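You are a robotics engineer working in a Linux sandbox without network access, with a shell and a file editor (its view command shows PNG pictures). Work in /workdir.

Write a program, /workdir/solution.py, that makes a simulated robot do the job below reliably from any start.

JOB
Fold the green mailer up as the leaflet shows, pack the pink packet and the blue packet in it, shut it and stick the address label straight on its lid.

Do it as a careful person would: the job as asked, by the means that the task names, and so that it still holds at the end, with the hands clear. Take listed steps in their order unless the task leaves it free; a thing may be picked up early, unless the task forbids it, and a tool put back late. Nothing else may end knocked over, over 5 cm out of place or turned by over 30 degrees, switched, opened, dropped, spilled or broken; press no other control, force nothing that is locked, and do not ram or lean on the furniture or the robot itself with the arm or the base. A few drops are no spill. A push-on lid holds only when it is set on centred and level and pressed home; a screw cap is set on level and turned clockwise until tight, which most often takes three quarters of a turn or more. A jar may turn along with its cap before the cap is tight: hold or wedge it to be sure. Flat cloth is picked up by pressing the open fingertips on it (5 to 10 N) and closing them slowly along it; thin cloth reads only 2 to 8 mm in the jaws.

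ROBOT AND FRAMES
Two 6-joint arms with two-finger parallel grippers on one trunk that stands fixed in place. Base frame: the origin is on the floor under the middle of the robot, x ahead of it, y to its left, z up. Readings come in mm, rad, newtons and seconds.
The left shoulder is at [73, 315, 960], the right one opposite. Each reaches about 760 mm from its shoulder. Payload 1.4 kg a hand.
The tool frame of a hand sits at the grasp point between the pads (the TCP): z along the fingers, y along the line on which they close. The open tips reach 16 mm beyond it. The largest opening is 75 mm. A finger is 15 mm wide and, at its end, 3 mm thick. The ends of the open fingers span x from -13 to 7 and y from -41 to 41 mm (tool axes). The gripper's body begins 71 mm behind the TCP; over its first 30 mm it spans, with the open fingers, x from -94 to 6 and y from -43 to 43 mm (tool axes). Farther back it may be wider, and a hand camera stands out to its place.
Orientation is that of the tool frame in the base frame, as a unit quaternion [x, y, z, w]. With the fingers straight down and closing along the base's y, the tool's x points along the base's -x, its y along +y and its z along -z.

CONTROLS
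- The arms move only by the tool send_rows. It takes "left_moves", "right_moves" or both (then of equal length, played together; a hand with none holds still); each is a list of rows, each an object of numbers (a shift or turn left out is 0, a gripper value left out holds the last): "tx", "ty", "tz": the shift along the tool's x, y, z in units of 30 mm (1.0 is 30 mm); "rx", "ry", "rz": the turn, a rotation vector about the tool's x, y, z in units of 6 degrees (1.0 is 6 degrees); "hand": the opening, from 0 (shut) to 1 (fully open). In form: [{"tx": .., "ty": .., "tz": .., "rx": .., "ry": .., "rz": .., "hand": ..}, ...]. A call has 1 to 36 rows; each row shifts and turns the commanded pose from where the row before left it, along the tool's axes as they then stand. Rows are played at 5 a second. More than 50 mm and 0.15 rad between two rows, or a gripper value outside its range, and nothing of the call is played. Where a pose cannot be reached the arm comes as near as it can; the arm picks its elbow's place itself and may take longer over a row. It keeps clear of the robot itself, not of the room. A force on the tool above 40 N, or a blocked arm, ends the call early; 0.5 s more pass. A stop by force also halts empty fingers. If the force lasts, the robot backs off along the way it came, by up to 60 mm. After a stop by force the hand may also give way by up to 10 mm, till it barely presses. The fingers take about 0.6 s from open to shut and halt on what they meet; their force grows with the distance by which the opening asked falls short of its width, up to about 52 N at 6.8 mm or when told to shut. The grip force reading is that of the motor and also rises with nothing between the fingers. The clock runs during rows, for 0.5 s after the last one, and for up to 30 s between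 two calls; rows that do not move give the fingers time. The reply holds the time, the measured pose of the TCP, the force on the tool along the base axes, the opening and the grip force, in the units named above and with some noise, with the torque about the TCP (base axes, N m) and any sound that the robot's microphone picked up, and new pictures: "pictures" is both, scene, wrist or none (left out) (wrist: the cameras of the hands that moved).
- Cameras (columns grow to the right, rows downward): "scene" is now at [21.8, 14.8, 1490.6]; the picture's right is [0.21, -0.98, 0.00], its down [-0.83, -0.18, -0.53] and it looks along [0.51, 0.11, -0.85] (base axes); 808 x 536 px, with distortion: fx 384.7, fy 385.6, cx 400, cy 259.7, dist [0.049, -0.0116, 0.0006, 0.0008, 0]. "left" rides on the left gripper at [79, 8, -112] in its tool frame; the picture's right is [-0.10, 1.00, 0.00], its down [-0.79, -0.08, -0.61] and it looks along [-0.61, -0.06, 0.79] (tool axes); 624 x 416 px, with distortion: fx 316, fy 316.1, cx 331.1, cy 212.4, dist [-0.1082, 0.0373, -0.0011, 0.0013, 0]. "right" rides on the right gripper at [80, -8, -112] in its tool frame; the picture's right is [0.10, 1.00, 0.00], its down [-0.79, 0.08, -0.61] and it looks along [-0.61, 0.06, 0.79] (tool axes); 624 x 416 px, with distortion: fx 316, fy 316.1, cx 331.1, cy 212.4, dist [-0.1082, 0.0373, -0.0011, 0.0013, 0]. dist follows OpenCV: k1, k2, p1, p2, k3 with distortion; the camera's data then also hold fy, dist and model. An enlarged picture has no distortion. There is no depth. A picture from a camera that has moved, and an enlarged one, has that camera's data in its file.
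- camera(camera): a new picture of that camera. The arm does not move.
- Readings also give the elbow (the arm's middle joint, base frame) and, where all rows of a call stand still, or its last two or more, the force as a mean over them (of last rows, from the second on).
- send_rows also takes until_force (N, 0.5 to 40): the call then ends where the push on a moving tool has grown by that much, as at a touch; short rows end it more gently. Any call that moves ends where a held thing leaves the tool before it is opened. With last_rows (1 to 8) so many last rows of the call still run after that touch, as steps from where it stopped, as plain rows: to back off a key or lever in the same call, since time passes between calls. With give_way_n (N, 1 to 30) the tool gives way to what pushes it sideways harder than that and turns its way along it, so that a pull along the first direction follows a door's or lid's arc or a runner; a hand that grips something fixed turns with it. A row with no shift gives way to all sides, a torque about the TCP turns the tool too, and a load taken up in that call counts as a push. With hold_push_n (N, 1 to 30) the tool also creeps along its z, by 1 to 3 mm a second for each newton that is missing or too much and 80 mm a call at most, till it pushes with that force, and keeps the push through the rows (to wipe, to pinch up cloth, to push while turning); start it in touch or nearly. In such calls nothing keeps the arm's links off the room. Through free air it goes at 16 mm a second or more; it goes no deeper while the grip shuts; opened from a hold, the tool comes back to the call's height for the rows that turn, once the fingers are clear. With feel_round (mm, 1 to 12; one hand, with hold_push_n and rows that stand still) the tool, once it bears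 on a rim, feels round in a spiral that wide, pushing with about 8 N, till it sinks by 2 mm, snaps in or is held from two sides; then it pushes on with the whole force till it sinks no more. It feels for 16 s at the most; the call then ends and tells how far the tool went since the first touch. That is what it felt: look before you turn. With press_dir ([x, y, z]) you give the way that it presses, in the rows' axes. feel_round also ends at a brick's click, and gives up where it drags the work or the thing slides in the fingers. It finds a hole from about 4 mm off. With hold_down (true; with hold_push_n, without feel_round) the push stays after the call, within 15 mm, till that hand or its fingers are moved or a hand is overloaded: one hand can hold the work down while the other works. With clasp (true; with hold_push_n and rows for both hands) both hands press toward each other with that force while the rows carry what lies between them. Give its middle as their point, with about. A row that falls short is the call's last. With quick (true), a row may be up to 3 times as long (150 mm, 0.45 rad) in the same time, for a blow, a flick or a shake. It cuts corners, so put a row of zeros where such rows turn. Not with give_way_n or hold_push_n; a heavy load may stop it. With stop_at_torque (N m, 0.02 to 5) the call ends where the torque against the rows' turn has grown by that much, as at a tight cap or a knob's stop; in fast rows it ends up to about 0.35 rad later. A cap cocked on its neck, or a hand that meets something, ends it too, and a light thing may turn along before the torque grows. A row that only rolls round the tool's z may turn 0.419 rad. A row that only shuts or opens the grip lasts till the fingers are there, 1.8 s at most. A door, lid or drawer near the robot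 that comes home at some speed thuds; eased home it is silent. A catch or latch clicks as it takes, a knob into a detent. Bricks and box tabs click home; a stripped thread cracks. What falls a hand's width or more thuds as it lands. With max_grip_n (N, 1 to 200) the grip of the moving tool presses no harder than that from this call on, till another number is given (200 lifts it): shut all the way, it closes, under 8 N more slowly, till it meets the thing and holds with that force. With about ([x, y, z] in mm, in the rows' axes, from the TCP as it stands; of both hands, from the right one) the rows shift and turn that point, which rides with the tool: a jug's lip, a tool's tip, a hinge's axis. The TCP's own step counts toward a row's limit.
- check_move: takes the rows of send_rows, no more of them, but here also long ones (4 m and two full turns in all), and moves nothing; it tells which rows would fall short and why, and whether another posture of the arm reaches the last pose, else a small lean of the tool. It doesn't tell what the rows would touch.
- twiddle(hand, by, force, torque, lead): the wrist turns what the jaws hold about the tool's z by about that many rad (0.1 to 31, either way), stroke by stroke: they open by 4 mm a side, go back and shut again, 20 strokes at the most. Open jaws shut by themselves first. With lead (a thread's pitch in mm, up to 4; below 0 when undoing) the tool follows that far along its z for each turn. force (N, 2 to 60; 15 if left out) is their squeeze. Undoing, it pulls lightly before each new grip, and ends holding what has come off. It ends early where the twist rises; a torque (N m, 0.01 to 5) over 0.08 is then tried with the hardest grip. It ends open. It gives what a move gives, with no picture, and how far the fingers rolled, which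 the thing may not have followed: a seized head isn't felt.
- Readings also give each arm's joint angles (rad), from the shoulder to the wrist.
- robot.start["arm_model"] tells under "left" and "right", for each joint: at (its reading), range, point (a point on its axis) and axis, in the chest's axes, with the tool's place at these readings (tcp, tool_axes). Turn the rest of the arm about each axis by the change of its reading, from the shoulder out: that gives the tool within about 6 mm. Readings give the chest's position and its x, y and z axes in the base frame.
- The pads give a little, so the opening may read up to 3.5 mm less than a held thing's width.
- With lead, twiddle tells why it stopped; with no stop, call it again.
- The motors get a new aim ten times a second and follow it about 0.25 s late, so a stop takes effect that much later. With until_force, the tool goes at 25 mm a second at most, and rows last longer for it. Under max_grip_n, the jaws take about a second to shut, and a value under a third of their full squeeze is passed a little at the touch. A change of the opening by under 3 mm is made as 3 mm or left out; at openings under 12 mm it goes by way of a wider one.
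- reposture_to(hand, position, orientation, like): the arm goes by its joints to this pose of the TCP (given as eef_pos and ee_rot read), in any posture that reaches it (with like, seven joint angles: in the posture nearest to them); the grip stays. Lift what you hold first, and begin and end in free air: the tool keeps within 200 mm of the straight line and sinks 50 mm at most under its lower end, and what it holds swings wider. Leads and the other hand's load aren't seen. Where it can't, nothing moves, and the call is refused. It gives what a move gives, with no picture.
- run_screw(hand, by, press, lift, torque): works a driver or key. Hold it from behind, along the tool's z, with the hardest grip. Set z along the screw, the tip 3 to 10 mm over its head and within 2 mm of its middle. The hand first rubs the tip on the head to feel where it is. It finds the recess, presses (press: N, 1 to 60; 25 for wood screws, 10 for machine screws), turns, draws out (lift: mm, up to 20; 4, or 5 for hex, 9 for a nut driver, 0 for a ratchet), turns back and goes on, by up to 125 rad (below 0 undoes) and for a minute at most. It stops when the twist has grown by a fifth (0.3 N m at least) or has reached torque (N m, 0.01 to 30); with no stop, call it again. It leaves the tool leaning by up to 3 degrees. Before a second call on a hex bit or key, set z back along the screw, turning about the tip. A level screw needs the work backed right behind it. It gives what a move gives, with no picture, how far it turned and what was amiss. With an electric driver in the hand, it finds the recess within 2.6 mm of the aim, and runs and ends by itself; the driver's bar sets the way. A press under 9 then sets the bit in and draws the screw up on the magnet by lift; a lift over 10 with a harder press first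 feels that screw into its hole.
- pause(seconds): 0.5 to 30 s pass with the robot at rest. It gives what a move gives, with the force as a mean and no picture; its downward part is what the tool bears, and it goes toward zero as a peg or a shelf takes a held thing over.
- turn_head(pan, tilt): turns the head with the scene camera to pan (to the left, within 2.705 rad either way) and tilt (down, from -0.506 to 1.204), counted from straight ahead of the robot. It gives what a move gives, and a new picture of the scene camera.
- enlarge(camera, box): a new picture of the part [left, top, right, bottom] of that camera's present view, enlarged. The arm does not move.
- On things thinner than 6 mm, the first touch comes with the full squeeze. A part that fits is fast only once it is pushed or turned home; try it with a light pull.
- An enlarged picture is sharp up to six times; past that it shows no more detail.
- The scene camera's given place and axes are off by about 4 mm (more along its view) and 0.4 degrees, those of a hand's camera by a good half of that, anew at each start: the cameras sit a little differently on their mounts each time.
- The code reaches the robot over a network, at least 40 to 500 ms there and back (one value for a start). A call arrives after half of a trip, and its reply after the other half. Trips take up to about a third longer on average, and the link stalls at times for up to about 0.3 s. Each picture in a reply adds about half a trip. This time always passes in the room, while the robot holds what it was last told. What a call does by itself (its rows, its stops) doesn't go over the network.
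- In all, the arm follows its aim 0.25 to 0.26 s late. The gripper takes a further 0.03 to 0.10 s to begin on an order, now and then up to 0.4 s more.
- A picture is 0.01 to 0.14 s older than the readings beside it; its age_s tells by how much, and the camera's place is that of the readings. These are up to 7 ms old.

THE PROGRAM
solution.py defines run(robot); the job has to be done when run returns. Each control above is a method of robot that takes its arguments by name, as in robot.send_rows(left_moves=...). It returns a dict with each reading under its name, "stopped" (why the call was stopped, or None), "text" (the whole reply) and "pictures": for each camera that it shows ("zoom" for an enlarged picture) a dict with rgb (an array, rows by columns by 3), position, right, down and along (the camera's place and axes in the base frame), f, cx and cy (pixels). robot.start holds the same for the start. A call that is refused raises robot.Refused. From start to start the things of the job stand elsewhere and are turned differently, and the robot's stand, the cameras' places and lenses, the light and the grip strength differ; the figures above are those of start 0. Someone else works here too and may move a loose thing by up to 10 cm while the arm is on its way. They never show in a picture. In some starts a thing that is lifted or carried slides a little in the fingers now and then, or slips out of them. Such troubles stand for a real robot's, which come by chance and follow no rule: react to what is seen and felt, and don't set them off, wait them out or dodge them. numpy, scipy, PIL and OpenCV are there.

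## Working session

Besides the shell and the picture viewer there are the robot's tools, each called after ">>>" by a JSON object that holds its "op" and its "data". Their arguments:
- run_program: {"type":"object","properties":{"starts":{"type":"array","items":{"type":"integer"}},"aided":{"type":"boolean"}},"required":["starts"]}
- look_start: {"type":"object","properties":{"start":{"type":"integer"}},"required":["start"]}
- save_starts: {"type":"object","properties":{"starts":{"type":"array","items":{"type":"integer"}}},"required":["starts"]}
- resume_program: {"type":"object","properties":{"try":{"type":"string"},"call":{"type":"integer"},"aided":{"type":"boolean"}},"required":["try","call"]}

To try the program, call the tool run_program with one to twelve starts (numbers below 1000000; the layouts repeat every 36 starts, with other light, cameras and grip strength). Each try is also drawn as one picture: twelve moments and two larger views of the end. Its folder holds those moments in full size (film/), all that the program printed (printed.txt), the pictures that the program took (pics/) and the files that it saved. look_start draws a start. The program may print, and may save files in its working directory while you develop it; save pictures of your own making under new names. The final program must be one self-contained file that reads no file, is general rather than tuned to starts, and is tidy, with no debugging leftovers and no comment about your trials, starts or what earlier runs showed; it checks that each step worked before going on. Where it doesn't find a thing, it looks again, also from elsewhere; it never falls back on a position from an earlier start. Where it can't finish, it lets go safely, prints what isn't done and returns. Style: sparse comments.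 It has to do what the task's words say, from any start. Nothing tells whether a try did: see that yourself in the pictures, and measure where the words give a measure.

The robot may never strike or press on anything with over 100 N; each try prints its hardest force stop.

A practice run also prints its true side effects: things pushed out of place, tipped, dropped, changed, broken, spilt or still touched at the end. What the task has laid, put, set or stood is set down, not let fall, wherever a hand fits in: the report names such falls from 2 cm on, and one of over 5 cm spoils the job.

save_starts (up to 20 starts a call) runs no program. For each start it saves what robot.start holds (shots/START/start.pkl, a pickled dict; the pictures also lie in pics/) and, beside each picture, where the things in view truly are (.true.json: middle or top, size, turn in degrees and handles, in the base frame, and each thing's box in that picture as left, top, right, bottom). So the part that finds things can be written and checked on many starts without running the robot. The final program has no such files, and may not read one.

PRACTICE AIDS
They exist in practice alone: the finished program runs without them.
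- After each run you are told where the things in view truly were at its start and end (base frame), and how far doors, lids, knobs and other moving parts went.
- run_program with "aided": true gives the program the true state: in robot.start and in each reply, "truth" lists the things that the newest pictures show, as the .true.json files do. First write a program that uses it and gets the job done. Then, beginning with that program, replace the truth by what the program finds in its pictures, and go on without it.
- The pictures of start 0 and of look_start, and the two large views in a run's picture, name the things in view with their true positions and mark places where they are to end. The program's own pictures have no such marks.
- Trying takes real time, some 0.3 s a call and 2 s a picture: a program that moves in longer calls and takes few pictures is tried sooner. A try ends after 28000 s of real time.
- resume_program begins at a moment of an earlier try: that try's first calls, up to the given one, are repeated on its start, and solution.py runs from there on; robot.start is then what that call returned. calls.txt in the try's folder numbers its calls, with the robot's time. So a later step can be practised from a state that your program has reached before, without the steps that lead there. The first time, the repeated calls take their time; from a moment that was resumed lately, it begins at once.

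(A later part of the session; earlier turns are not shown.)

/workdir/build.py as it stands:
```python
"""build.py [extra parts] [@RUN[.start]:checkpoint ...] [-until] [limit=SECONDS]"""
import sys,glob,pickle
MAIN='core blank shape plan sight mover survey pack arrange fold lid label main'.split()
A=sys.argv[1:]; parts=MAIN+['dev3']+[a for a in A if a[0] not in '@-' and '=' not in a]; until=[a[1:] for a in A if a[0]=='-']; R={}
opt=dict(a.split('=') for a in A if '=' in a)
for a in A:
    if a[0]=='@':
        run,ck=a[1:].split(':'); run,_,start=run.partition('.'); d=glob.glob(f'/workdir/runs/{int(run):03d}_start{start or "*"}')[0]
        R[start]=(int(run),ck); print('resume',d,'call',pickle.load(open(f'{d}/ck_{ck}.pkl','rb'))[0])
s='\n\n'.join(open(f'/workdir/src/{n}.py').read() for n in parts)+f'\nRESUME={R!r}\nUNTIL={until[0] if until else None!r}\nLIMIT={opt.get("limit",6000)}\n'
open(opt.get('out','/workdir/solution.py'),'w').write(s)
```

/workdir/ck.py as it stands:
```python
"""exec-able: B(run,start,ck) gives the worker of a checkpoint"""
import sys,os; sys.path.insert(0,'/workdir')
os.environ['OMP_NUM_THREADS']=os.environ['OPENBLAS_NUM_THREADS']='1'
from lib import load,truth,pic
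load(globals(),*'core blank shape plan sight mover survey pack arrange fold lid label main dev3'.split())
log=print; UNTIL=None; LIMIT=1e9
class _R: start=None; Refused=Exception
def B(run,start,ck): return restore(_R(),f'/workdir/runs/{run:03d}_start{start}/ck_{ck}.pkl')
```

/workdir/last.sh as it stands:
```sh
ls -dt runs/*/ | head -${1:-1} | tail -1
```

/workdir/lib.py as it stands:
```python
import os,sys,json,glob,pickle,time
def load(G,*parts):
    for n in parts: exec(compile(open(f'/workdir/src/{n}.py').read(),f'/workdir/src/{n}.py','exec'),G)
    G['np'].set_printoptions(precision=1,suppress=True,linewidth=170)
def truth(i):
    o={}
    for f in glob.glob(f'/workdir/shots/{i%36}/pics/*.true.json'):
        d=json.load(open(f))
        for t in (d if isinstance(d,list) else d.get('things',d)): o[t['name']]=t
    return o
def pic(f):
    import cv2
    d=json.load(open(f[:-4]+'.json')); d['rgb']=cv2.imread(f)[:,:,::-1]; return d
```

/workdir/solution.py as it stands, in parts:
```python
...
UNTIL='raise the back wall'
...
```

```bash
cd /workdir; grep -v "^     [lr] miss" $(sh last.sh)/log.txt | cut -c1-190 | head -120
```

```text
== 0 find the things | call 1 t 0.0 real 2 cpu 1
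  look s000 343 0 [428, 98, 740] -122 true [430, 100, 742] -122 
  find s001 pink [414, 409, 749] 111 1.58 true [414, 411, 749] 113
  find s002 blue [560, 433, 749] 93 1.47 true [561, 435, 749] -86
  find s003 label [648, -194, 815] -123 1.20 true [653, -192, 815] -121
     sight s004 342 1 5.7 0.2
     sight s005 69 1 5.8 2.8
     sight s006 90 1 4.3 2.1
     sight s007 142 2 11.4 4.3
     sight s008 136 1 9.4 3.5
     sight s009 118 2 15.8 4.4
     sight s010 133 4 11.4 4.8
     sight s011 133 2 8.5 3.6
     sight s012 168 6 7.2 3.0
     sight s013 174 1 7.6 4.4
     sight s014 164 4 17.0 2.5
     sight s015 174 2 18.5 2.3
     sight s016 146 0 14.9 2.6
     sight s017 208 0 20.4 3.4
     sight s018 158 1 16.6 2.8
     sight s019 231 0 20.4 3.3
     sight s020 126 0 12.9 3.0
     sight s021 152 1 9.4 1.9
     sight s022 130 1 12.0 2.1
  look s023 343 0 [428, 98, 740] -122 true [430, 100, 742] -122 
  adjusted max 1.5 rms [0.1 0.7 0.6 0.5 0.5 0.5 0.8 1.6 0.6 0.4 0.9 0.7 0.4 0.6 0.8 0.7 0.7 0.5]
  look s024 342 1 [426, 99, 740] -122 true [430, 100, 742] -122 
  find s025 pink [410, 412, 749] 112 1.58 true [414, 411, 749] 113
  find s026 blue [558, 436, 749] 93 1.47 true [561, 435, 749] -86
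  find s027 label [649, -196, 815] -121 1.21 true [653, -192, 815] -121
  look s028 342 1 [426, 99, 740] -122 true [430, 100, 742] -122 
== 1 lay the blank out | call 59 t 132.9 real 141 cpu 9
  course [(20, [[442, 5, -85]])]
  plan slide the blank [6, 1, 0, 0, 0, 0, 0, 0] {}
  look s029 341 0 [387, 18, 740] -93 true [392, 18, 742] -93 
  course [(20, [[442, 5, -85]])]
  plan slide the blank [6, 1, 0, 0, 0, 0, 0, 0] {}
  look s030 341 0 [387, 3, 740] -87 true [392, 4, 742] -87 
  course [(20, [[442, 5, -85]])]
  adjusted max 1.6 rms [0.1 0.7 0.6 0.5 0.7 0.5 0.9 1.4 0.6 0.3 0.8 0.7 0.4 0.6 0.9 0.6 0.8 0.6 0.5 0.8]
  look s031 341 0 [387, 3, 740] -87 true [392, 4, 741] -87 
== 2 lift the front wall | call 86 t 217.8 real 227 cpu 11
  plan lift the front wall [1, 45, 1] {}
* s032 nudged [394, 4, 742] -87  open [0.0, 72.2]
* s033 shut [395, 4, 741] -87  open [0.0, 70.7]
* s034 tipped [396, 4, 742] -87 front=9 open [0.0, 57.8]
  look s035 337 1 [390, 4, 740] -87 true [396, 4, 742] -87 
== 3 raise the front wall | call 102 t 253.8 real 272 cpu 11
  plan raise the front wall [34, 37, -25, 38, 18, 71] {}
  glance s036 264 4 [390, 4, 740] -87 true [396, 4, 741] -87 front=9
* s037 front [396, 4, 741] -87 Lfe=-70 Rfe=-70 front=159 open [0.0, 28.0]
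  look s038 424 3 [391, 4, 740] -87 true [396, 4, 741] -87 Lfe=-40 Rfe=-40
== 4 raise the back wall | call 138 t 334.4 real 385 cpu 13
UNTIL
```

```bash
cd /workdir; python3 build.py limit=3000; cat > sum.sh <<'EOF'
# sum.sh RUN: per start, the failures and how it ended
for d in $(ls -d /workdir/runs/$(printf %03d $1)_start* | sort -t t -k3 -n); do echo "$(basename $d | cut -d_ -f2): $(awk '/^==/{split($0,a,"|"); s=substr(a[1],4); t=a[2]} /^FAILED/{printf "[%s> %s] ", s, substr($0,8,60)} /^(DONE|UNTIL|GAVE|CRASH)/{printf "%s @%s%s", substr($0,1,40), s, t}' $d/log.txt)"; done
EOF
```

```text
(no output)
```

>>> {"op": "run_program", "data": {"starts": [0,1,2,3,4,5,6,7,8,9,10,11], "aided": true}}

```text
start 0: the program ran to its end; ended at 1139 s after 548 calls; force stops 0; side effects: none; picture: runs/078_start0/film.png
truly, at the start (base frame, mm): green mailer middle [430.0, 100.0, 742.0], turned -122.0 degrees; pink packet middle [414.0, 411.0, 749.0], turned 113.0 degrees; green mailer inside top [434.0, 97.0, 743.0], turned -122.0 degrees; blue packet middle [561.0, 435.0, 749.0], turned -86.0 degrees; address label middle [653.0, -192.0, 815.0], turned -121.0 degrees; green mailer right inner wall middle [331.0, -62.0, 742.0], turned to -0.0 degrees (shut 90.0, open 0.0); green mailer right wall top middle [349.0, -32.0, 742.0], turned to -0.0 degrees (shut 90.0, open 0.0); green mailer right front ear middle [296.0, 51.0, 742.0], turned to -0.0 degrees (shut 90.0, open 0.0); green mailer right outer wall middle [368.0, -3.0, 742.0], turned to -0.0 degrees (shut 90.0, open 0.0); green mailer right back ear middle [448.0, -42.0, 742.0], turned to -0.0 degrees (shut 90.0, open 0.0); green mailer front wall middle [354.0, 147.0, 742.0],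 turned to -0.0 degrees (shut 90.0, open 0.0); green mailer back wall middle [508.0, 52.0, 742.0], turned to -0.1 degrees (shut 90.0, open 0.0); green mailer right lid wing middle [531.0, -80.0, 742.0], turned to -0.0 degrees (shut 90.0, open 0.0); green mailer left front ear middle [413.0, 241.0, 742.0], turned to -0.0 degrees (shut 90.0, open 0.0); green mailer lid middle [583.0, 6.0, 742.0], turned to 0.0 degrees (shut 90.0, open 0.0); green mailer left outer wall middle [493.0, 202.0, 742.0], turned to -0.0 degrees (shut 90.0, open 0.0)
truly, at the end (base frame, mm): green mailer middle [397.0, 2.0, 741.0], turned -86.0 degrees; pink packet middle [403.0, -29.0, 752.0], turned -177.0 degrees; green mailer inside top [401.0, 2.0, 743.0], turned -86.0 degrees; blue packet middle [398.0, 36.0, 752.0], turned -178.0 degrees; address label middle [653.0, -192.0, 815.0], turned -121.0 degrees; green mailer left lid wing middle [479.0, 108.0, 854.0], turned to -0.5 degrees (shut 90.0, open 0.0); teal swab middle [582.0, -427.0, 755.0], turned 4.0 degrees; teal swab middle [583.0, -452.0, 755.0], turned 4.0 degrees; oil stained swab middle [585.0, -477.0, 755.0], turned 4.0 degrees; green mailer left wall top middle [391.0, 87.0, 804.0], turned to 92.4 degrees (shut 90.0, open 0.0); teal swab middle [587.0, -502.0, 755.0], turned 4.0 degrees; green mailer right lid wing middle [492.0, -93.0, 855.0], turned to 0.6 degrees (shut 90.0, open 0.0); green mailer right wall top middle [402.0, -83.0, 805.0], turned to 90.3 degrees (shut 90.0, open 0.0); teal swab middle [588.0, -527.0, 755.0], turned 4.0 degrees; swab rest middle [587.0, -502.0, 747.0], turned -86.0 degrees; green mailer left outer wall middle [391.0, 90.0, 773.0], turned to 89.6 degrees (shut 90.0, open 0.0)
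truly, parts that move: green mailer right inner wall turns from 90 (shut) to 0 (open) degrees: -0 at the start, -0 to 108.1 on the way, 89 at the end; green mailer right wall top turns from 90 (shut) to 0 (open) degrees: -0 at the start, -0.2 to 92.7 on the way, 90.3 at the end; green mailer right front ear turns from 90 (shut) to 0 (open) degrees: -0 at the start, -69.1 to 142.6 on the way, 89.5 at the end; green mailer right outer wall turns from 90 (shut) to 0 (open) degrees: -0 at the start, -0 to 90.4 on the way, 89.6 at the end; green mailer right back ear turns from 90 (shut) to 0 (open) degrees: -0 at the start, -48.5 to 143.3 on the way, 89.5 at the end; green mailer front wall turns from 90 (shut) to 0 (open) degrees: -0 at the start, -0 to 158.2 on the way, 89.7 at the end; green mailer back wall turns from 90 (shut) to 0 (open) degrees: -0.1 at the start, -0.1 to 160.4 on the way, 89.3 at the end; green mailer right lid wing turns from 90 (shut) to 0 (open) degrees: -0 at the start, -0 to 1.3 on the way, 0.6 at the end

start 1: the program ran to its end; ended at 284 s after 135 calls; force stops 0; side effects: none; picture: runs/078_start1/film.png
truly, at the start (base frame, mm): green mailer middle [377.0, -92.0, 741.0], turned -89.0 degrees; pink packet middle [364.0, 213.0, 749.0], turned -16.0 degrees; green mailer inside top [381.0, -92.0, 743.0], turned -89.0 degrees; blue packet middle [454.0, 333.0, 749.0], turned 12.0 degrees; address label middle [414.0, -404.0, 815.0], turned -73.0 degrees; green mailer front wall middle [286.0, -94.0, 741.0], turned to 0.0 degrees (shut 90.0, open 0.0); green mailer left inner wall middle [372.0, 97.0, 741.0], turned to 0.0 degrees (shut 90.0, open 0.0); green mailer right front ear middle [290.0, -205.0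, 741.0], turned to -0.0 degrees (shut 90.0, open 0.0); green mailer left wall top middle [373.0, 63.0, 741.0], turned to 0.0 degrees (shut 90.0, open 0.0); green mailer left front ear middle [285.0, 17.0, 741.0], turned to -0.0 degrees (shut 90.0, open 0.0); green mailer right outer wall middle [380.0, -212.0, 741.0], turned to -0.0 degrees (shut 90.0, open 0.0); green mailer left outer wall middle [374.0, 28.0, 741.0], turned to -0.0 degrees (shut 90.0, open 0.0); green mailer right wall top middle [380.0, -247.0, 741.0], turned to 0.0 degrees (shut 90.0, open 0.0); green mailer back wall middle [467.0, -90.0, 741.0], turned to -0.0 degrees (shut 90.0, open 0.0); green mailer right inner wall middle [381.0, -281.0, 741.0], turned to 0.0 degrees (shut 90.0, open 0.0); green mailer right back ear middle [468.0, -201.0, 741.0], turned to 0.0 degrees (shut 90.0, open 0.0)
truly, at the end (base frame, mm): green mailer middle [334.0, -27.0, 741.0], turned -95.0 degrees; pink packet middle [378.0, 419.0, 749.0], turned -7.0 degrees; green mailer inside top [338.0, -27.0, 743.0], turned -95.0 degrees; blue packet middle [454.0, 333.0, 749.0], turned 12.0 degrees; address label middle [414.0, -404.0, 815.0], turned -73.0 degrees; label feeder middle [449.0, -393.0, 777.0], turned -73.0 degrees; teal swab middle [428.0, -567.0, 755.0], turned -6.0 degrees; teal swab middle [425.0, -592.0, 755.0], turned -6.0 degrees; green mailer right inner wall middle [318.0, -215.0, 742.0], turned to 0.1 degrees (shut 90.0, open 0.0); oil stained swab middle [422.0, -617.0, 755.0], turned -6.0 degrees; green mailer right wall top middle [321.0, -181.0, 742.0], turned to 0.0 degrees (shut 90.0, open 0.0); teal swab middle [419.0, -642.0, 755.0], turned -6.0 degrees; swab rest middle [419.0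, -642.0, 747.0], turned -96.0 degrees; green mailer left inner wall middle [350.0, 162.0, 742.0], turned to 0.2 degrees (shut 90.0, open 0.0); teal swab middle [417.0, -667.0, 755.0], turned -6.0 degrees; green mailer right outer wall middle [324.0, -146.0, 742.0], turned to 0.0 degrees (shut 90.0, open 0.0)
truly, parts that move: green mailer front wall turns from 90 (shut) to 0 (open) degrees: 0 at the start, 0 to 0 on the way, 0 at the end; green mailer left inner wall turns from 90 (shut) to 0 (open) degrees: 0 at the start, 0 to 0.2 on the way, 0.2 at the end; green mailer right front ear turns from 90 (shut) to 0 (open) degrees: -0 at the start, -0 to -0 on the way, 0 at the end; green mailer left wall top turns from 90 (shut) to 0 (open) degrees: 0 at the start, -0.2 to 0 on the way, -0.2 at the end; green mailer left front ear turns from 90 (shut) to 0 (open) degrees: -0 at the start, -0 to -0 on the way, 0 at the end; green mailer right outer wall turns from 90 (shut) to 0 (open) degrees: -0 at the start, -0 to -0 on the way, 0 at the end; green mailer left outer wall turns from 90 (shut) to 0 (open) degrees: -0 at the start, -0 to -0 on the way, 0 at the end; green mailer right wall top turns from 90 (shut) to 0 (open) degrees: 0 at the start, 0 to 0.1 on the way, 0 at the end

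start 2: the program ran to its end; ended at 180 s after 100 calls; force stops 0; side effects: none; picture: runs/078_start2/film.png
truly, at the start (base frame, mm): green mailer middle [411.0, -113.0, 741.0], turned -120.0 degrees; pink packet middle [587.0, 105.0, 749.0], turned 84.0 degrees; green mailer inside top [415.0, -115.0, 743.0], turned -120.0 degrees; blue packet middle [511.0, 258.0, 749.0], turned 47.0 degrees; address label middle [604.0, -450.0, 815.0], turned -104.0 degrees; green mailer right outer wall middle [351.0, -217.0, 741.0], turned to -0.0 degrees (shut 90.0, open 0.0); green mailer right wall top middle [333.0, -247.0, 741.0], turned to 0.0 degrees (shut 90.0, open 0.0); green mailer right front ear middle [278.0, -164.0, 741.0], turned to -0.0 degrees (shut 90.0, open 0.0); green mailer right inner wall middle [316.0, -276.0, 741.0], turned to 0.0 degrees (shut 90.0, open 0.0); green mailer left front ear middle [391.0, 28.0, 741.0], turned to -0.0 degrees (shut 90.0, open 0.0); green mailer right back ear middle [432.0, -254.0, 741.0], turned to 0.0 degrees (shut 90.0, open 0.0); green mailer front wall middle [334.0, -67.0, 741.0], turned to 0.0 degrees (shut 90.0, open 0.0); green mailer back wall middle [490.0, -159.0, 741.0], turned to -0.0 degrees (shut 90.0, open 0.0); green mailer left outer wall middle [472.0, -9.0, 741.0], turned to -0.0 degrees (shut 90.0, open 0.0); green mailer right lid wing middle [516.0, -291.0, 741.0], turned to 0.0 degrees (shut 90.0, open 0.0); green mailer left wall top middle [490.0, 21.0, 741.0], turned to 0.0 degrees (shut 90.0, open 0.0)
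truly, at the end (base frame, mm): green mailer middle [411.0, -113.0, 741.0], turned -120.0 degrees; pink packet middle [587.0, 105.0, 749.0], turned 84.0 degrees; green mailer inside top [415.0, -115.0, 743.0], turned -120.0 degrees; blue packet middle [615.0, 334.0, 749.0], turned -4.0 degrees; address label middle [604.0, -450.0, 815.0], turned -104.0 degrees; green mailer right inner wall middle [316.0, -276.0, 741.0], turned to 0.0 degrees (shut 90.0, open 0.0); green mailer right wall top middle [333.0, -247.0, 741.0], turned to 0.0 degrees (shut 90.0, open 0.0); green mailer right outer wall middle [351.0, -217.0, 741.0], turned to -0.0 degrees (shut 90.0, open 0.0); green mailer right back ear middle [432.0, -254.0, 741.0], turned to 0.0 degrees (shut 90.0, open 0.0); green mailer right front ear middle [278.0, -164.0, 741.0], turned to -0.0 degrees (shut 90.0, open 0.0); green mailer right lid wing middle [516.0, -291.0, 741.0], turned to 0.0 degrees (shut 90.0, open 0.0); teal swab middle [496.0, -660.0, 755.0], turned -4.0 degrees
truly, parts that move: green mailer right outer wall turns from 90 (shut) to 0 (open) degrees: -0 at the start, -0 to -0 on the way, -0 at the end; green mailer right wall top turns from 90 (shut) to 0 (open) degrees: 0 at the start, 0 to 0 on the way, 0 at the end; green mailer right front ear turns from 90 (shut) to 0 (open) degrees: -0 at the start, -0 to -0 on the way, -0 at the end; green mailer right inner wall turns from 90 (shut) to 0 (open) degrees: 0 at the start, 0 to 0 on the way, 0 at the end; green mailer left front ear turns from 90 (shut) to 0 (open) degrees: -0 at the start, -0 to -0 on the way, -0 at the end; green mailer right back ear turns from 90 (shut) to 0 (open) degrees: 0 at the start, 0 to 0 on the way,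 0 at the end; green mailer front wall turns from 90 (shut) to 0 (open) degrees: 0 at the start, 0 to 0 on the way, 0 at the end; green mailer back wall turns from 90 (shut) to 0 (open) degrees: -0 at the start, -0 to -0 on the way, -0 at the end

start 3: the program ran to its end; ended at 731 s after 329 calls; force stops 5, the hardest at 52 N; side effects: order box lid is still touched; order box left inner is still touched; order box flap is still touched; picture: runs/078_start3/film.png
truly, at the start (base frame, mm): green mailer middle [419.0, -120.0, 742.0], turned -89.0 degrees; pink packet middle [240.0, 92.0, 749.0], turned 17.0 degrees; green mailer inside top [423.0, -120.0, 743.0], turned -89.0 degrees; blue packet middle [358.0, 181.0, 749.0], turned -41.0 degrees; address label middle [419.0, -448.0, 815.0], turned -70.0 degrees; green mailer right front ear middle [331.0, -232.0, 742.0], turned to -0.0 degrees (shut 90.0, open 0.0); green mailer right wall top middle [420.0, -275.0, 742.0], turned to -0.0 degrees (shut 90.0, open 0.0); green mailer right outer wall middle [420.0, -240.0, 742.0], turned to -0.0 degrees (shut 90.0, open 0.0); green mailer right inner wall middle [421.0, -309.0, 742.0], turned to -0.0 degrees (shut 90.0, open 0.0); green mailer left front ear middle [328.0, -10.0, 742.0], turned to -0.0 degrees (shut 90.0, open 0.0); green mailer front wall middle [328.0, -121.0, 742.0], turned to -0.0 degrees (shut 90.0, open 0.0); label feeder middle [454.0, -435.0, 777.0], turned -70.0 degrees; green mailer left inner wall middle [416.0, 69.0, 742.0], turned to -0.0 degrees (shut 90.0, open 0.0); green mailer left wall top middle [417.0, 35.0, 742.0], turned to -0.0 degrees (shut 90.0, open 0.0); green mailer right back ear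 middle [509.0, -230.0, 742.0], turned to -0.0 degrees (shut 90.0, open 0.0); green mailer left outer wall middle [417.0, 0.0, 742.0], turned to -0.0 degrees (shut 90.0, open 0.0)
truly, at the end (base frame, mm): green mailer middle [222.0, 316.0, 867.0], turned -35.0 degrees; green mailer inside top [226.0, 318.0, 868.0], turned -35.0 degrees; blue packet middle [268.0, 333.0, 749.0], turned -4.0 degrees; address label middle [419.0, -448.0, 815.0], turned -70.0 degrees; green mailer lid middle [330.0, 282.0, 915.0], turned to 1.2 degrees (shut 90.0, open 0.0); green mailer left lid wing middle [297.0, 305.0, 1007.0], turned to 0.1 degrees (shut 90.0, open 0.0); green mailer tuck flap middle [382.0, 223.0, 949.0], turned to -0.3 degrees (shut 90.0, open 0.0); green mailer back wall middle [276.0, 343.0, 880.0], turned to 101.1 degrees (shut 90.0, open 0.0); green mailer front wall middle [210.0, 250.0, 880.0], turned to 85.9 degrees (shut 90.0, open 0.0); green mailer left back ear middle [248.0, 378.0, 979.0], turned to -27.9 degrees (shut 90.0, open 0.0); green mailer left front ear middle [164.0, 264.0, 976.0], turned to -35.1 degrees (shut 90.0, open 0.0); green mailer right lid wing middle [364.0, 257.0, 824.0], turned to 1.0 degrees (shut 90.0, open 0.0); green mailer left outer wall middle [183.0, 344.0, 977.0], turned to 0.9 degrees (shut 90.0, open 0.0); green mailer right back ear middle [320.0, 327.0, 782.0], turned to -29.2 degrees (shut 90.0, open 0.0); green mailer right outer wall middle [274.0, 279.0, 771.0], turned to 36.8 degrees (shut 90.0, open 0.0); green mailer right front ear middle [233.0, 212.0, 784.0], turned to -41.9 degrees (shut 90.0, open 0.0)
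truly, parts that move: green mailer right front ear turns from 90 (shut) to 0 (open) degrees: -0 at the start, -73.9 to -0 on the way, -41.9 at the end; green mailer right wall top turns from 90 (shut) to 0 (open) degrees: -0 at the start, -0 to 1.3 on the way, 1.2 at the end; green mailer right outer wall turns from 90 (shut) to 0 (open) degrees: -0 at the start, -0.1 to 36.8 on the way, 36.8 at the end; green mailer right inner wall turns from 90 (shut) to 0 (open) degrees: -0 at the start, -0 to 0.2 on the way, 0.1 at the end; green mailer left front ear turns from 90 (shut) to 0 (open) degrees: -0 at the start, -73.9 to -0 on the way, -35.1 at the end; green mailer front wall turns from 90 (shut) to 0 (open) degrees: -0 at the start, -0 to 159.7 on the way, 85.9 at the end; green mailer left inner wall turns from 90 (shut) to 0 (open) degrees: -0 at the start, -0 to 0.1 on the way, 0 at the end; green mailer left wall top turns from 90 (shut) to 0 (open) degrees: -0 at the start, -0.1 to 0.2 on the way, 0.1 at the end

start 4: the program ran to its end; ended at 396 s after 187 calls; force stops 0; side effects: none; picture: runs/078_start4/film.png
truly, at the start (base frame, mm): green mailer middle [508.0, -123.0, 742.0], turned 8.0 degrees; pink packet middle [577.0, 227.0, 749.0], turned -63.0 degrees; green mailer inside top [507.0, -119.0, 743.0], turned 8.0 degrees; blue packet middle [428.0, 245.0, 749.0], turned -33.0 degrees; address label middle [441.0, -462.0, 815.0], turned -72.0 degrees; green mailer left inner wall middle [320.0, -149.0, 742.0], turned to -0.0 degrees (shut 90.0, open 0.0); green mailer left wall top middle [354.0, -145.0, 742.0], turned to -0.0 degrees (shut 90.0, open 0.0); green mailer left front ear middle [410.0, -227.0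, 742.0], turned to -0.0 degrees (shut 90.0, open 0.0); green mailer left lid wing middle [383.0, 41.0, 742.0], turned to -0.0 degrees (shut 90.0, open 0.0); green mailer left outer wall middle [389.0, -140.0, 742.0], turned to -0.0 degrees (shut 90.0, open 0.0); green mailer tuck flap middle [471.0, 139.0, 741.0], turned to 0.0 degrees (shut 90.0, open 0.0); green mailer left back ear middle [385.0, -50.0, 742.0], turned to -0.0 degrees (shut 90.0, open 0.0); green mailer lid middle [483.0, 55.0, 742.0], turned to -0.0 degrees (shut 90.0, open 0.0); green mailer front wall middle [520.0, -213.0, 742.0], turned to -0.0 degrees (shut 90.0, open 0.0); green mailer back wall middle [495.0, -33.0, 742.0], turned to -0.0 degrees (shut 90.0, open 0.0); label feeder middle [476.0, -450.0, 777.0], turned -72.0 degrees
truly, at the end (base frame, mm): green mailer middle [349.0, 20.0, 742.0], turned -95.0 degrees; pink packet middle [412.0, 383.0, 749.0], turned -6.0 degrees; green mailer inside top [353.0, 20.0, 743.0], turned -95.0 degrees; blue packet middle [535.0, 369.0, 749.0], turned -6.0 degrees; address label middle [441.0, -462.0, 815.0], turned -72.0 degrees; label feeder middle [476.0, -450.0, 777.0], turned -72.0 degrees; green mailer left inner wall middle [366.0, 209.0, 742.0], turned to 0.2 degrees (shut 90.0, open 0.0); green mailer left wall top middle [362.0, 174.0, 742.0], turned to -0.2 degrees (shut 90.0, open 0.0); green mailer left front ear middle [270.0, 139.0, 742.0], turned to 0.1 degrees (shut 90.0, open 0.0); green mailer left outer wall middle [359.0, 140.0, 742.0], turned to 0.0 degrees (shut 90.0, open 0.0); teal swab middle [442.0, -638.0, 755.0], turned -6.0 degrees; green mailer right inner wall middle [332.0, -168.0, 742.0], turned to 0.2 degrees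 (shut 90.0, open 0.0); teal swab middle [439.0, -662.0, 755.0], turned -6.0 degrees; oil stained swab middle [436.0, -687.0, 755.0], turned -6.0 degrees; green mailer left back ear middle [447.0, 123.0, 742.0], turned to 0.0 degrees (shut 90.0, open 0.0); green mailer right wall top middle [335.0, -134.0, 742.0], turned to 0.0 degrees (shut 90.0, open 0.0)
truly, parts that move: green mailer left inner wall turns from 90 (shut) to 0 (open) degrees: -0 at the start, -0 to 0.3 on the way, 0.2 at the end; green mailer left wall top turns from 90 (shut) to 0 (open) degrees: -0 at the start, -0.2 to -0 on the way, -0.2 at the end; green mailer left front ear turns from 90 (shut) to 0 (open) degrees: -0 at the start, -0 to 0.1 on the way, 0.1 at the end; green mailer left lid wing turns from 90 (shut) to 0 (open) degrees: -0 at the start, -0 to -0 on the way, 0 at the end; green mailer left outer wall turns from 90 (shut) to 0 (open) degrees: -0 at the start, -0 to -0 on the way, 0 at the end; green mailer tuck flap turns from 90 (shut) to 0 (open) degrees: 0 at the start, 0 to 0 on the way, 0 at the end; green mailer left back ear turns from 90 (shut) to 0 (open) degrees: -0 at the start, -0 to -0 on the way, 0 at the end; green mailer lid turns from 90 (shut) to 0 (open) degrees: -0 at the start, -0 to -0 on the way, 0 at the end

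start 5: the program ran to its end; ended at 198 s after 87 calls; force stops 0; side effects: none; picture: runs/078_start5/film.png
truly, at the start (base frame, mm): green mailer middle [364.0, -8.0, 742.0], turned -2.0 degrees; pink packet middle [286.0, 386.0, 749.0], turned 111.0 degrees; green mailer inside top [364.0, -4.0, 743.0], turned -2.0 degrees; blue packet middle [451.0, 397.0, 749.0], turned -107.0 degrees; address label middle [395.0, -253.0, 815.0], turned -109.0 degrees; green mailer left outer wall middle [244.0, -5.0, 742.0], turned to -0.0 degrees (shut 90.0, open 0.0); green mailer left wall top middle [209.0, -4.0, 742.0], turned to -0.0 degrees (shut 90.0, open 0.0); green mailer left front ear middle [250.0, -94.0, 742.0], turned to -0.0 degrees (shut 90.0, open 0.0); green mailer left inner wall middle [175.0, -3.0, 741.0], turned to -0.0 degrees (shut 90.0, open 0.0); green mailer left back ear middle [255.0, 84.0, 742.0], turned to -0.0 degrees (shut 90.0, open 0.0); green mailer front wall middle [361.0, -99.0, 742.0], turned to -0.0 degrees (shut 90.0, open 0.0); green mailer tuck flap middle [372.0, 256.0, 742.0], turned to 0.0 degrees (shut 90.0, open 0.0); green mailer back wall middle [366.0, 82.0, 742.0], turned to -0.1 degrees (shut 90.0, open 0.0); green mailer lid middle [369.0, 171.0, 742.0], turned to 0.0 degrees (shut 90.0, open 0.0); green mailer left lid wing middle [269.0, 175.0, 742.0], turned to -0.0 degrees (shut 90.0, open 0.0); green mailer right lid wing middle [469.0, 169.0, 742.0], turned to -0.0 degrees (shut 90.0, open 0.0)
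truly, at the end (base frame, mm): green mailer middle [338.0, 8.0, 742.0], turned -54.0 degrees; pink packet middle [286.0, 386.0, 749.0], turned 111.0 degrees; green mailer inside top [342.0, 11.0, 743.0], turned -54.0 degrees; blue packet middle [451.0, 397.0, 749.0], turned -107.0 degrees; address label middle [395.0, -253.0, 815.0], turned -109.0 degrees; teal swab middle [451.0, -461.0, 755.0], turned 2.0 degrees; label feeder middle [430.0, -265.0, 777.0], turned -109.0 degrees; teal swab middle [452.0, -486.0, 755.0], turned 2.0 degrees; oil stained swab middle [453.0, -511.0, 755.0], turned 2.0 degrees; teal swab middle [454.0, -536.0, 755.0], turned 2.0 degrees; swab rest middle [454.0, -536.0, 747.0], turned -88.0 degrees; teal swab middle [456.0, -561.0, 755.0], turned 2.0 degrees; teal swab middle [457.0, -586.0, 755.0], turned 2.0 degrees; teal swab middle [458.0, -611.0, 755.0], turned 2.0 degrees; green mailer left lid wing middle [425.0, 196.0, 742.0], turned to 0.0 degrees (shut 90.0, open 0.0); green mailer left inner wall middle [227.0, 161.0, 742.0], turned to 0.0 degrees (shut 90.0, open 0.0)
truly, parts that move: green mailer left outer wall turns from 90 (shut) to 0 (open) degrees: -0 at the start, -0 to -0 on the way, 0 at the end; green mailer left wall top turns from 90 (shut) to 0 (open) degrees: -0 at the start, -0 to -0 on the way, -0 at the end; green mailer left front ear turns from 90 (shut) to 0 (open) degrees: -0 at the start, -0 to -0 on the way, 0 at the end; green mailer left inner wall turns from 90 (shut) to 0 (open) degrees: -0 at the start, -0 to -0 on the way, 0 at the end; green mailer left back ear turns from 90 (shut) to 0 (open) degrees: -0 at the start, -0 to -0 on the way, -0 at the end; green mailer front wall turns from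 90 (shut) to 0 (open) degrees: -0 at the start, -0 to -0 on the way, 0 at the end; green mailer tuck flap turns from 90 (shut) to 0 (open) degrees: 0 at the start, 0 to 0 on the way, 0 at the end; green mailer back wall turns from 90 (shut) to 0 (open) degrees: -0.1 at the start, -0.1 to 0 on the way, -0 at the end

start 6: the program ran to its end; ended at 703 s after 294 calls; force stops 5, the hardest at 60 N; side effects: none; picture: runs/078_start6/film.png
truly, at the start (base frame, mm): green mailer middle [439.0, 66.0, 742.0], turned -87.0 degrees; pink packet middle [293.0, 384.0, 749.0], turned 34.0 degrees; green mailer inside top [443.0, 66.0, 743.0], turned -87.0 degrees; blue packet middle [441.0, 268.0, 752.0], turned -117.0 degrees; address label middle [540.0, -277.0, 815.0], turned -57.0 degrees; green mailer right front ear middle [356.0, -49.0, 742.0], turned to -0.0 degrees (shut 90.0, open 0.0); green mailer front wall middle [349.0, 62.0, 742.0], turned to -0.0 degrees (shut 90.0, open 0.0); green mailer right outer wall middle [445.0, -54.0, 742.0], turned to 0.0 degrees (shut 90.0, open 0.0); green mailer right wall top middle [447.0, -89.0, 742.0], turned to -0.0 degrees (shut 90.0, open 0.0); green mailer right inner wall middle [448.0, -123.0, 742.0], turned to 0.0 degrees (shut 90.0, open 0.0); green mailer left front ear middle [345.0, 173.0, 742.0], turned to -0.0 degrees (shut 90.0, open 0.0); green mailer left outer wall middle [434.0, 186.0, 742.0], turned to 0.1 degrees (shut 90.0, open 0.0); green mailer left wall top middle [432.0, 221.0, 742.0], turned to -0.1 degrees (shut 90.0, open 0.0); green mailer left inner wall middle [431.0, 255.0, 742.0], turned to -0.1 degrees (shut 90.0, open 0.0); green mailer right back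 ear middle [534.0, -41.0, 741.0], turned to 0.0 degrees (shut 90.0, open 0.0); green mailer back wall middle [530.0, 70.0, 741.0], turned to 0.0 degrees (shut 90.0, open 0.0)
truly, at the end (base frame, mm): green mailer middle [394.0, -27.0, 742.0], turned -78.0 degrees; green mailer inside top [398.0, -27.0, 743.0], turned -78.0 degrees; blue packet middle [434.0, 449.0, 749.0], turned -179.0 degrees; address label middle [540.0, -277.0, 815.0], turned -57.0 degrees; teal swab middle [426.0, -437.0, 755.0], turned 2.0 degrees; teal swab middle [427.0, -462.0, 755.0], turned 2.0 degrees; oil stained swab middle [427.0, -487.0, 755.0], turned 2.0 degrees; teal swab middle [428.0, -512.0, 755.0], turned 2.0 degrees; teal swab middle [429.0, -537.0, 755.0], turned 2.0 degrees; swab rest middle [428.0, -512.0, 747.0], turned -88.0 degrees; teal swab middle [430.0, -562.0, 755.0], turned 2.0 degrees; teal swab middle [431.0, -587.0, 755.0], turned 2.0 degrees; green mailer right inner wall middle [432.0, -213.0, 742.0], turned to 0.3 degrees (shut 90.0, open 0.0); mailer leaflet middle [618.0, 425.0, 873.0], turned -87.0 degrees; green mailer right front ear middle [330.0, -154.0, 747.0], turned to 0.0 degrees (shut 90.0, open 0.0); green mailer right wall top middle [425.0, -179.0, 742.0], turned to -0.1 degrees (shut 90.0, open 0.0)
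truly, parts that move: green mailer right front ear turns from 90 (shut) to 0 (open) degrees: -0 at the start, -0 to -0 on the way, 0 at the end; green mailer front wall turns from 90 (shut) to 0 (open) degrees: -0 at the start, -0 to 29.7 on the way, 10.8 at the end; green mailer right outer wall turns from 90 (shut) to 0 (open) degrees: 0 at the start, 0 to 0.1 on the way, 0.1 at the end; green mailer right wall top turns from 90 (shut) to 0 (open) degrees: -0 at the start, -0.3 to 0.1 on the way, -0.1 at the end; green mailer right inner wall turns from 90 (shut) to 0 (open) degrees: 0 at the start, 0 to 0.3 on the way, 0.3 at the end; green mailer left front ear turns from 90 (shut) to 0 (open) degrees: -0 at the start, -0 to -0 on the way, 0 at the end; green mailer left outer wall turns from 90 (shut) to 0 (open) degrees: 0.1 at the start, -0 to 0.2 on the way, 0.1 at the end; green mailer left wall top turns from 90 (shut) to 0 (open) degrees: -0.1 at the start, -0.4 to 0.2 on the way, -0.4 at the end

start 7: the program ran to its end; ended at 1430 s after 627 calls; force stops 0; side effects: none; picture: runs/078_start7/film.png
truly, at the start (base frame, mm): green mailer middle [484.0, -113.0, 742.0], turned -120.0 degrees; pink packet middle [351.0, 186.0, 749.0], turned 98.0 degrees; green mailer inside top [488.0, -115.0, 743.0], turned -120.0 degrees; blue packet middle [498.0, 286.0, 749.0], turned -90.0 degrees; address label middle [427.0, -411.0, 815.0], turned -98.0 degrees; green mailer left front ear middle [463.0, 28.0, 742.0], turned to -0.0 degrees (shut 90.0, open 0.0); green mailer front wall middle [406.0, -68.0, 742.0], turned to -0.0 degrees (shut 90.0, open 0.0); green mailer right front ear middle [351.0, -164.0, 742.0], turned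 to -0.0 degrees (shut 90.0, open 0.0); green mailer right wall top middle [406.0, -247.0, 742.0], turned to -0.0 degrees (shut 90.0, open 0.0); green mailer right inner wall middle [389.0, -276.0, 742.0], turned to -0.0 degrees (shut 90.0, open 0.0); green mailer right outer wall middle [424.0, -217.0, 742.0], turned to -0.0 degrees (shut 90.0, open 0.0); green mailer left outer wall middle [545.0, -9.0, 742.0], turned to -0.0 degrees (shut 90.0, open 0.0); green mailer left wall top middle [562.0, 21.0, 742.0], turned to -0.0 degrees (shut 90.0, open 0.0); green mailer left inner wall middle [580.0, 50.0, 742.0], turned to -0.0 degrees (shut 90.0, open 0.0); green mailer right back ear middle [506.0, -254.0, 742.0], turned to -0.0 degrees (shut 90.0, open 0.0); label feeder middle [464.0, -416.0, 777.0], turned -98.0 degrees
truly, at the end (base frame, mm): green mailer middle [399.0, 2.0, 741.0], turned -73.0 degrees; pink packet middle [412.0, -28.0, 752.0], turned -162.0 degrees; green mailer inside top [402.0, 3.0, 743.0], turned -73.0 degrees; blue packet middle [393.0, 34.0, 752.0], turned 16.0 degrees; address label middle [427.0, -411.0, 815.0], turned -98.0 degrees; green mailer left lid wing middle [400.0, 77.0, 856.0], turned to 103.5 degrees (shut 90.0, open 0.0); green mailer left wall top middle [374.0, 84.0, 804.0], turned to 92.8 degrees (shut 90.0, open 0.0); green mailer left outer wall middle [373.0, 87.0, 773.0], turned to 89.6 degrees (shut 90.0, open 0.0); green mailer tuck flap middle [404.0, 4.0, 927.0], turned to 54.6 degrees (shut 90.0, open 0.0); green mailer left inner wall middle [375.0, 80.0, 773.0], turned to 86.5 degrees (shut 90.0, open 0.0); green mailer lid middle [442.0, 15.0, 860.0], turned to 12.8 degrees (shut 90.0, open 0.0);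 label feeder middle [464.0, -416.0, 777.0], turned -98.0 degrees; green mailer front wall middle [342.0, -15.0, 773.0], turned to 90.5 degrees (shut 90.0, open 0.0); green mailer back wall middle [455.0, 19.0, 773.0], turned to 90.6 degrees (shut 90.0, open 0.0); green mailer right lid wing middle [441.0, -60.0, 856.0], turned to 102.6 degrees (shut 90.0, open 0.0); green mailer right wall top middle [423.0, -79.0, 804.0], turned to 91.0 degrees (shut 90.0, open 0.0)
truly, parts that move: green mailer left front ear turns from 90 (shut) to 0 (open) degrees: -0 at the start, -69.9 to 142.2 on the way, 89.5 at the end; green mailer front wall turns from 90 (shut) to 0 (open) degrees: -0 at the start, -0.2 to 158.4 on the way, 90.5 at the end; green mailer right front ear turns from 90 (shut) to 0 (open) degrees: -0 at the start, -69.9 to 144.4 on the way, 89.5 at the end; green mailer right wall top turns from 90 (shut) to 0 (open) degrees: -0 at the start, -0.1 to 92.2 on the way, 91 at the end; green mailer right inner wall turns from 90 (shut) to 0 (open) degrees: -0 at the start, -0 to 105.9 on the way, 88.3 at the end; green mailer right outer wall turns from 90 (shut) to 0 (open) degrees: -0 at the start, -0.8 to 90.4 on the way, 89.6 at the end; green mailer left outer wall turns from 90 (shut) to 0 (open) degrees: -0 at the start, -0 to 90.4 on the way, 89.6 at the end; green mailer left wall top turns from 90 (shut) to 0 (open) degrees: -0 at the start, -0.1 to 94.2 on the way, 92.8 at the end

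start 8: the program ran to its end; ended at 433 s after 210 calls; force stops 4, the hardest at 48 N; side effects: none; picture: runs/078_start8/film.png
truly, at the start (base frame, mm): green mailer middle [350.0, -8.0, 741.0], turned -91.0 degrees; pink packet middle [356.0, 340.0, 749.0], turned 138.0 degrees; green mailer inside top [354.0, -8.0, 743.0], turned -91.0 degrees; blue packet middle [517.0, 209.0, 749.0], turned -39.0 degrees; address label middle [591.0, -331.0, 815.0], turned -93.0 degrees; green mailer left inner wall middle [352.0, 181.0, 741.0], turned to 0.0 degrees (shut 90.0, open 0.0); green mailer left wall top middle [351.0, 147.0, 741.0], turned to 0.0 degrees (shut 90.0, open 0.0); green mailer left front ear middle [262.0, 104.0, 741.0], turned to -0.0 degrees (shut 90.0, open 0.0); green mailer left outer wall middle [351.0, 112.0, 741.0], turned to -0.0 degrees (shut 90.0, open 0.0); green mailer right front ear middle [260.0, -119.0, 741.0], turned to -0.0 degrees (shut 90.0, open 0.0); green mailer front wall middle [260.0, -7.0, 741.0], turned to 0.0 degrees (shut 90.0, open 0.0); green mailer right outer wall middle [349.0, -128.0, 741.0], turned to -0.0 degrees (shut 90.0, open 0.0); green mailer left back ear middle [440.0, 102.0, 741.0], turned to 0.0 degrees (shut 90.0, open 0.0); green mailer right wall top middle [348.0, -163.0, 741.0], turned to 0.0 degrees (shut 90.0, open 0.0); green mailer right inner wall middle [348.0, -197.0, 741.0], turned to 0.0 degrees (shut 90.0, open 0.0); green mailer right back ear middle [438.0, -120.0, 741.0], turned to 0.0 degrees (shut 90.0, open 0.0)
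truly, at the end (base frame, mm): green mailer middle [388.0, -38.0, 741.0], turned -78.0 degrees; pink packet middle [356.0, 340.0, 749.0], turned 138.0 degrees; green mailer inside top [392.0, -37.0, 743.0], turned -78.0 degrees; blue packet middle [509.0, 350.0, 749.0], turned 5.0 degrees; address label middle [591.0, -331.0, 815.0], turned -93.0 degrees; teal swab middle [512.0, -537.0, 755.0], turned 5.0 degrees; green mailer right inner wall middle [428.0, -223.0, 742.0], turned to 0.1 degrees (shut 90.0, open 0.0); teal swab middle [515.0, -562.0, 755.0], turned 5.0 degrees; green mailer right front ear middle [325.0, -165.0, 746.0], turned to -0.0 degrees (shut 90.0, open 0.0); oil stained swab middle [517.0, -587.0, 755.0], turned 5.0 degrees; green mailer right wall top middle [421.0, -189.0, 742.0], turned to -0.1 degrees (shut 90.0, open 0.0); green mailer left inner wall middle [349.0, 147.0, 742.0], turned to 0.1 degrees (shut 90.0, open 0.0); teal swab middle [519.0, -612.0, 755.0], turned 5.0 degrees; swab rest middle [519.0, -612.0, 747.0], turned -85.0 degrees; green mailer right outer wall middle [413.0, -155.0, 742.0], turned to 0.0 degrees (shut 90.0, open 0.0); teal swab middle [521.0, -637.0, 755.0], turned 5.0 degrees
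truly, parts that move: green mailer left inner wall turns from 90 (shut) to 0 (open) degrees: 0 at the start, 0 to 0.1 on the way, 0.1 at the end; green mailer left wall top turns from 90 (shut) to 0 (open) degrees: 0 at the start, 0 to 0 on the way, 0 at the end; green mailer left front ear turns from 90 (shut) to 0 (open) degrees: -0 at the start, -0 to -0 on the way, 0 at the end; green mailer left outer wall turns from 90 (shut) to 0 (open) degrees: -0 at the start, -0 to 0.1 on the way, 0 at the end; green mailer right front ear turns from 90 (shut) to 0 (open) degrees: -0 at the start, -0 to -0 on the way, -0 at the end; green mailer front wall turns from 90 (shut) to 0 (open) degrees: 0 at the start, 0 to 11.9 on the way, 8.8 at the end; green mailer right outer wall turns from 90 (shut) to 0 (open) degrees: -0 at the start, -0 to -0 on the way, 0 at the end; green mailer left back ear turns from 90 (shut) to 0 (open) degrees: 0 at the start, 0 to 0 on the way, 0 at the end

start 9: the program ran to its end; ended at 216 s after 111 calls; force stops 0; side effects: none; picture: runs/078_start9/film.png
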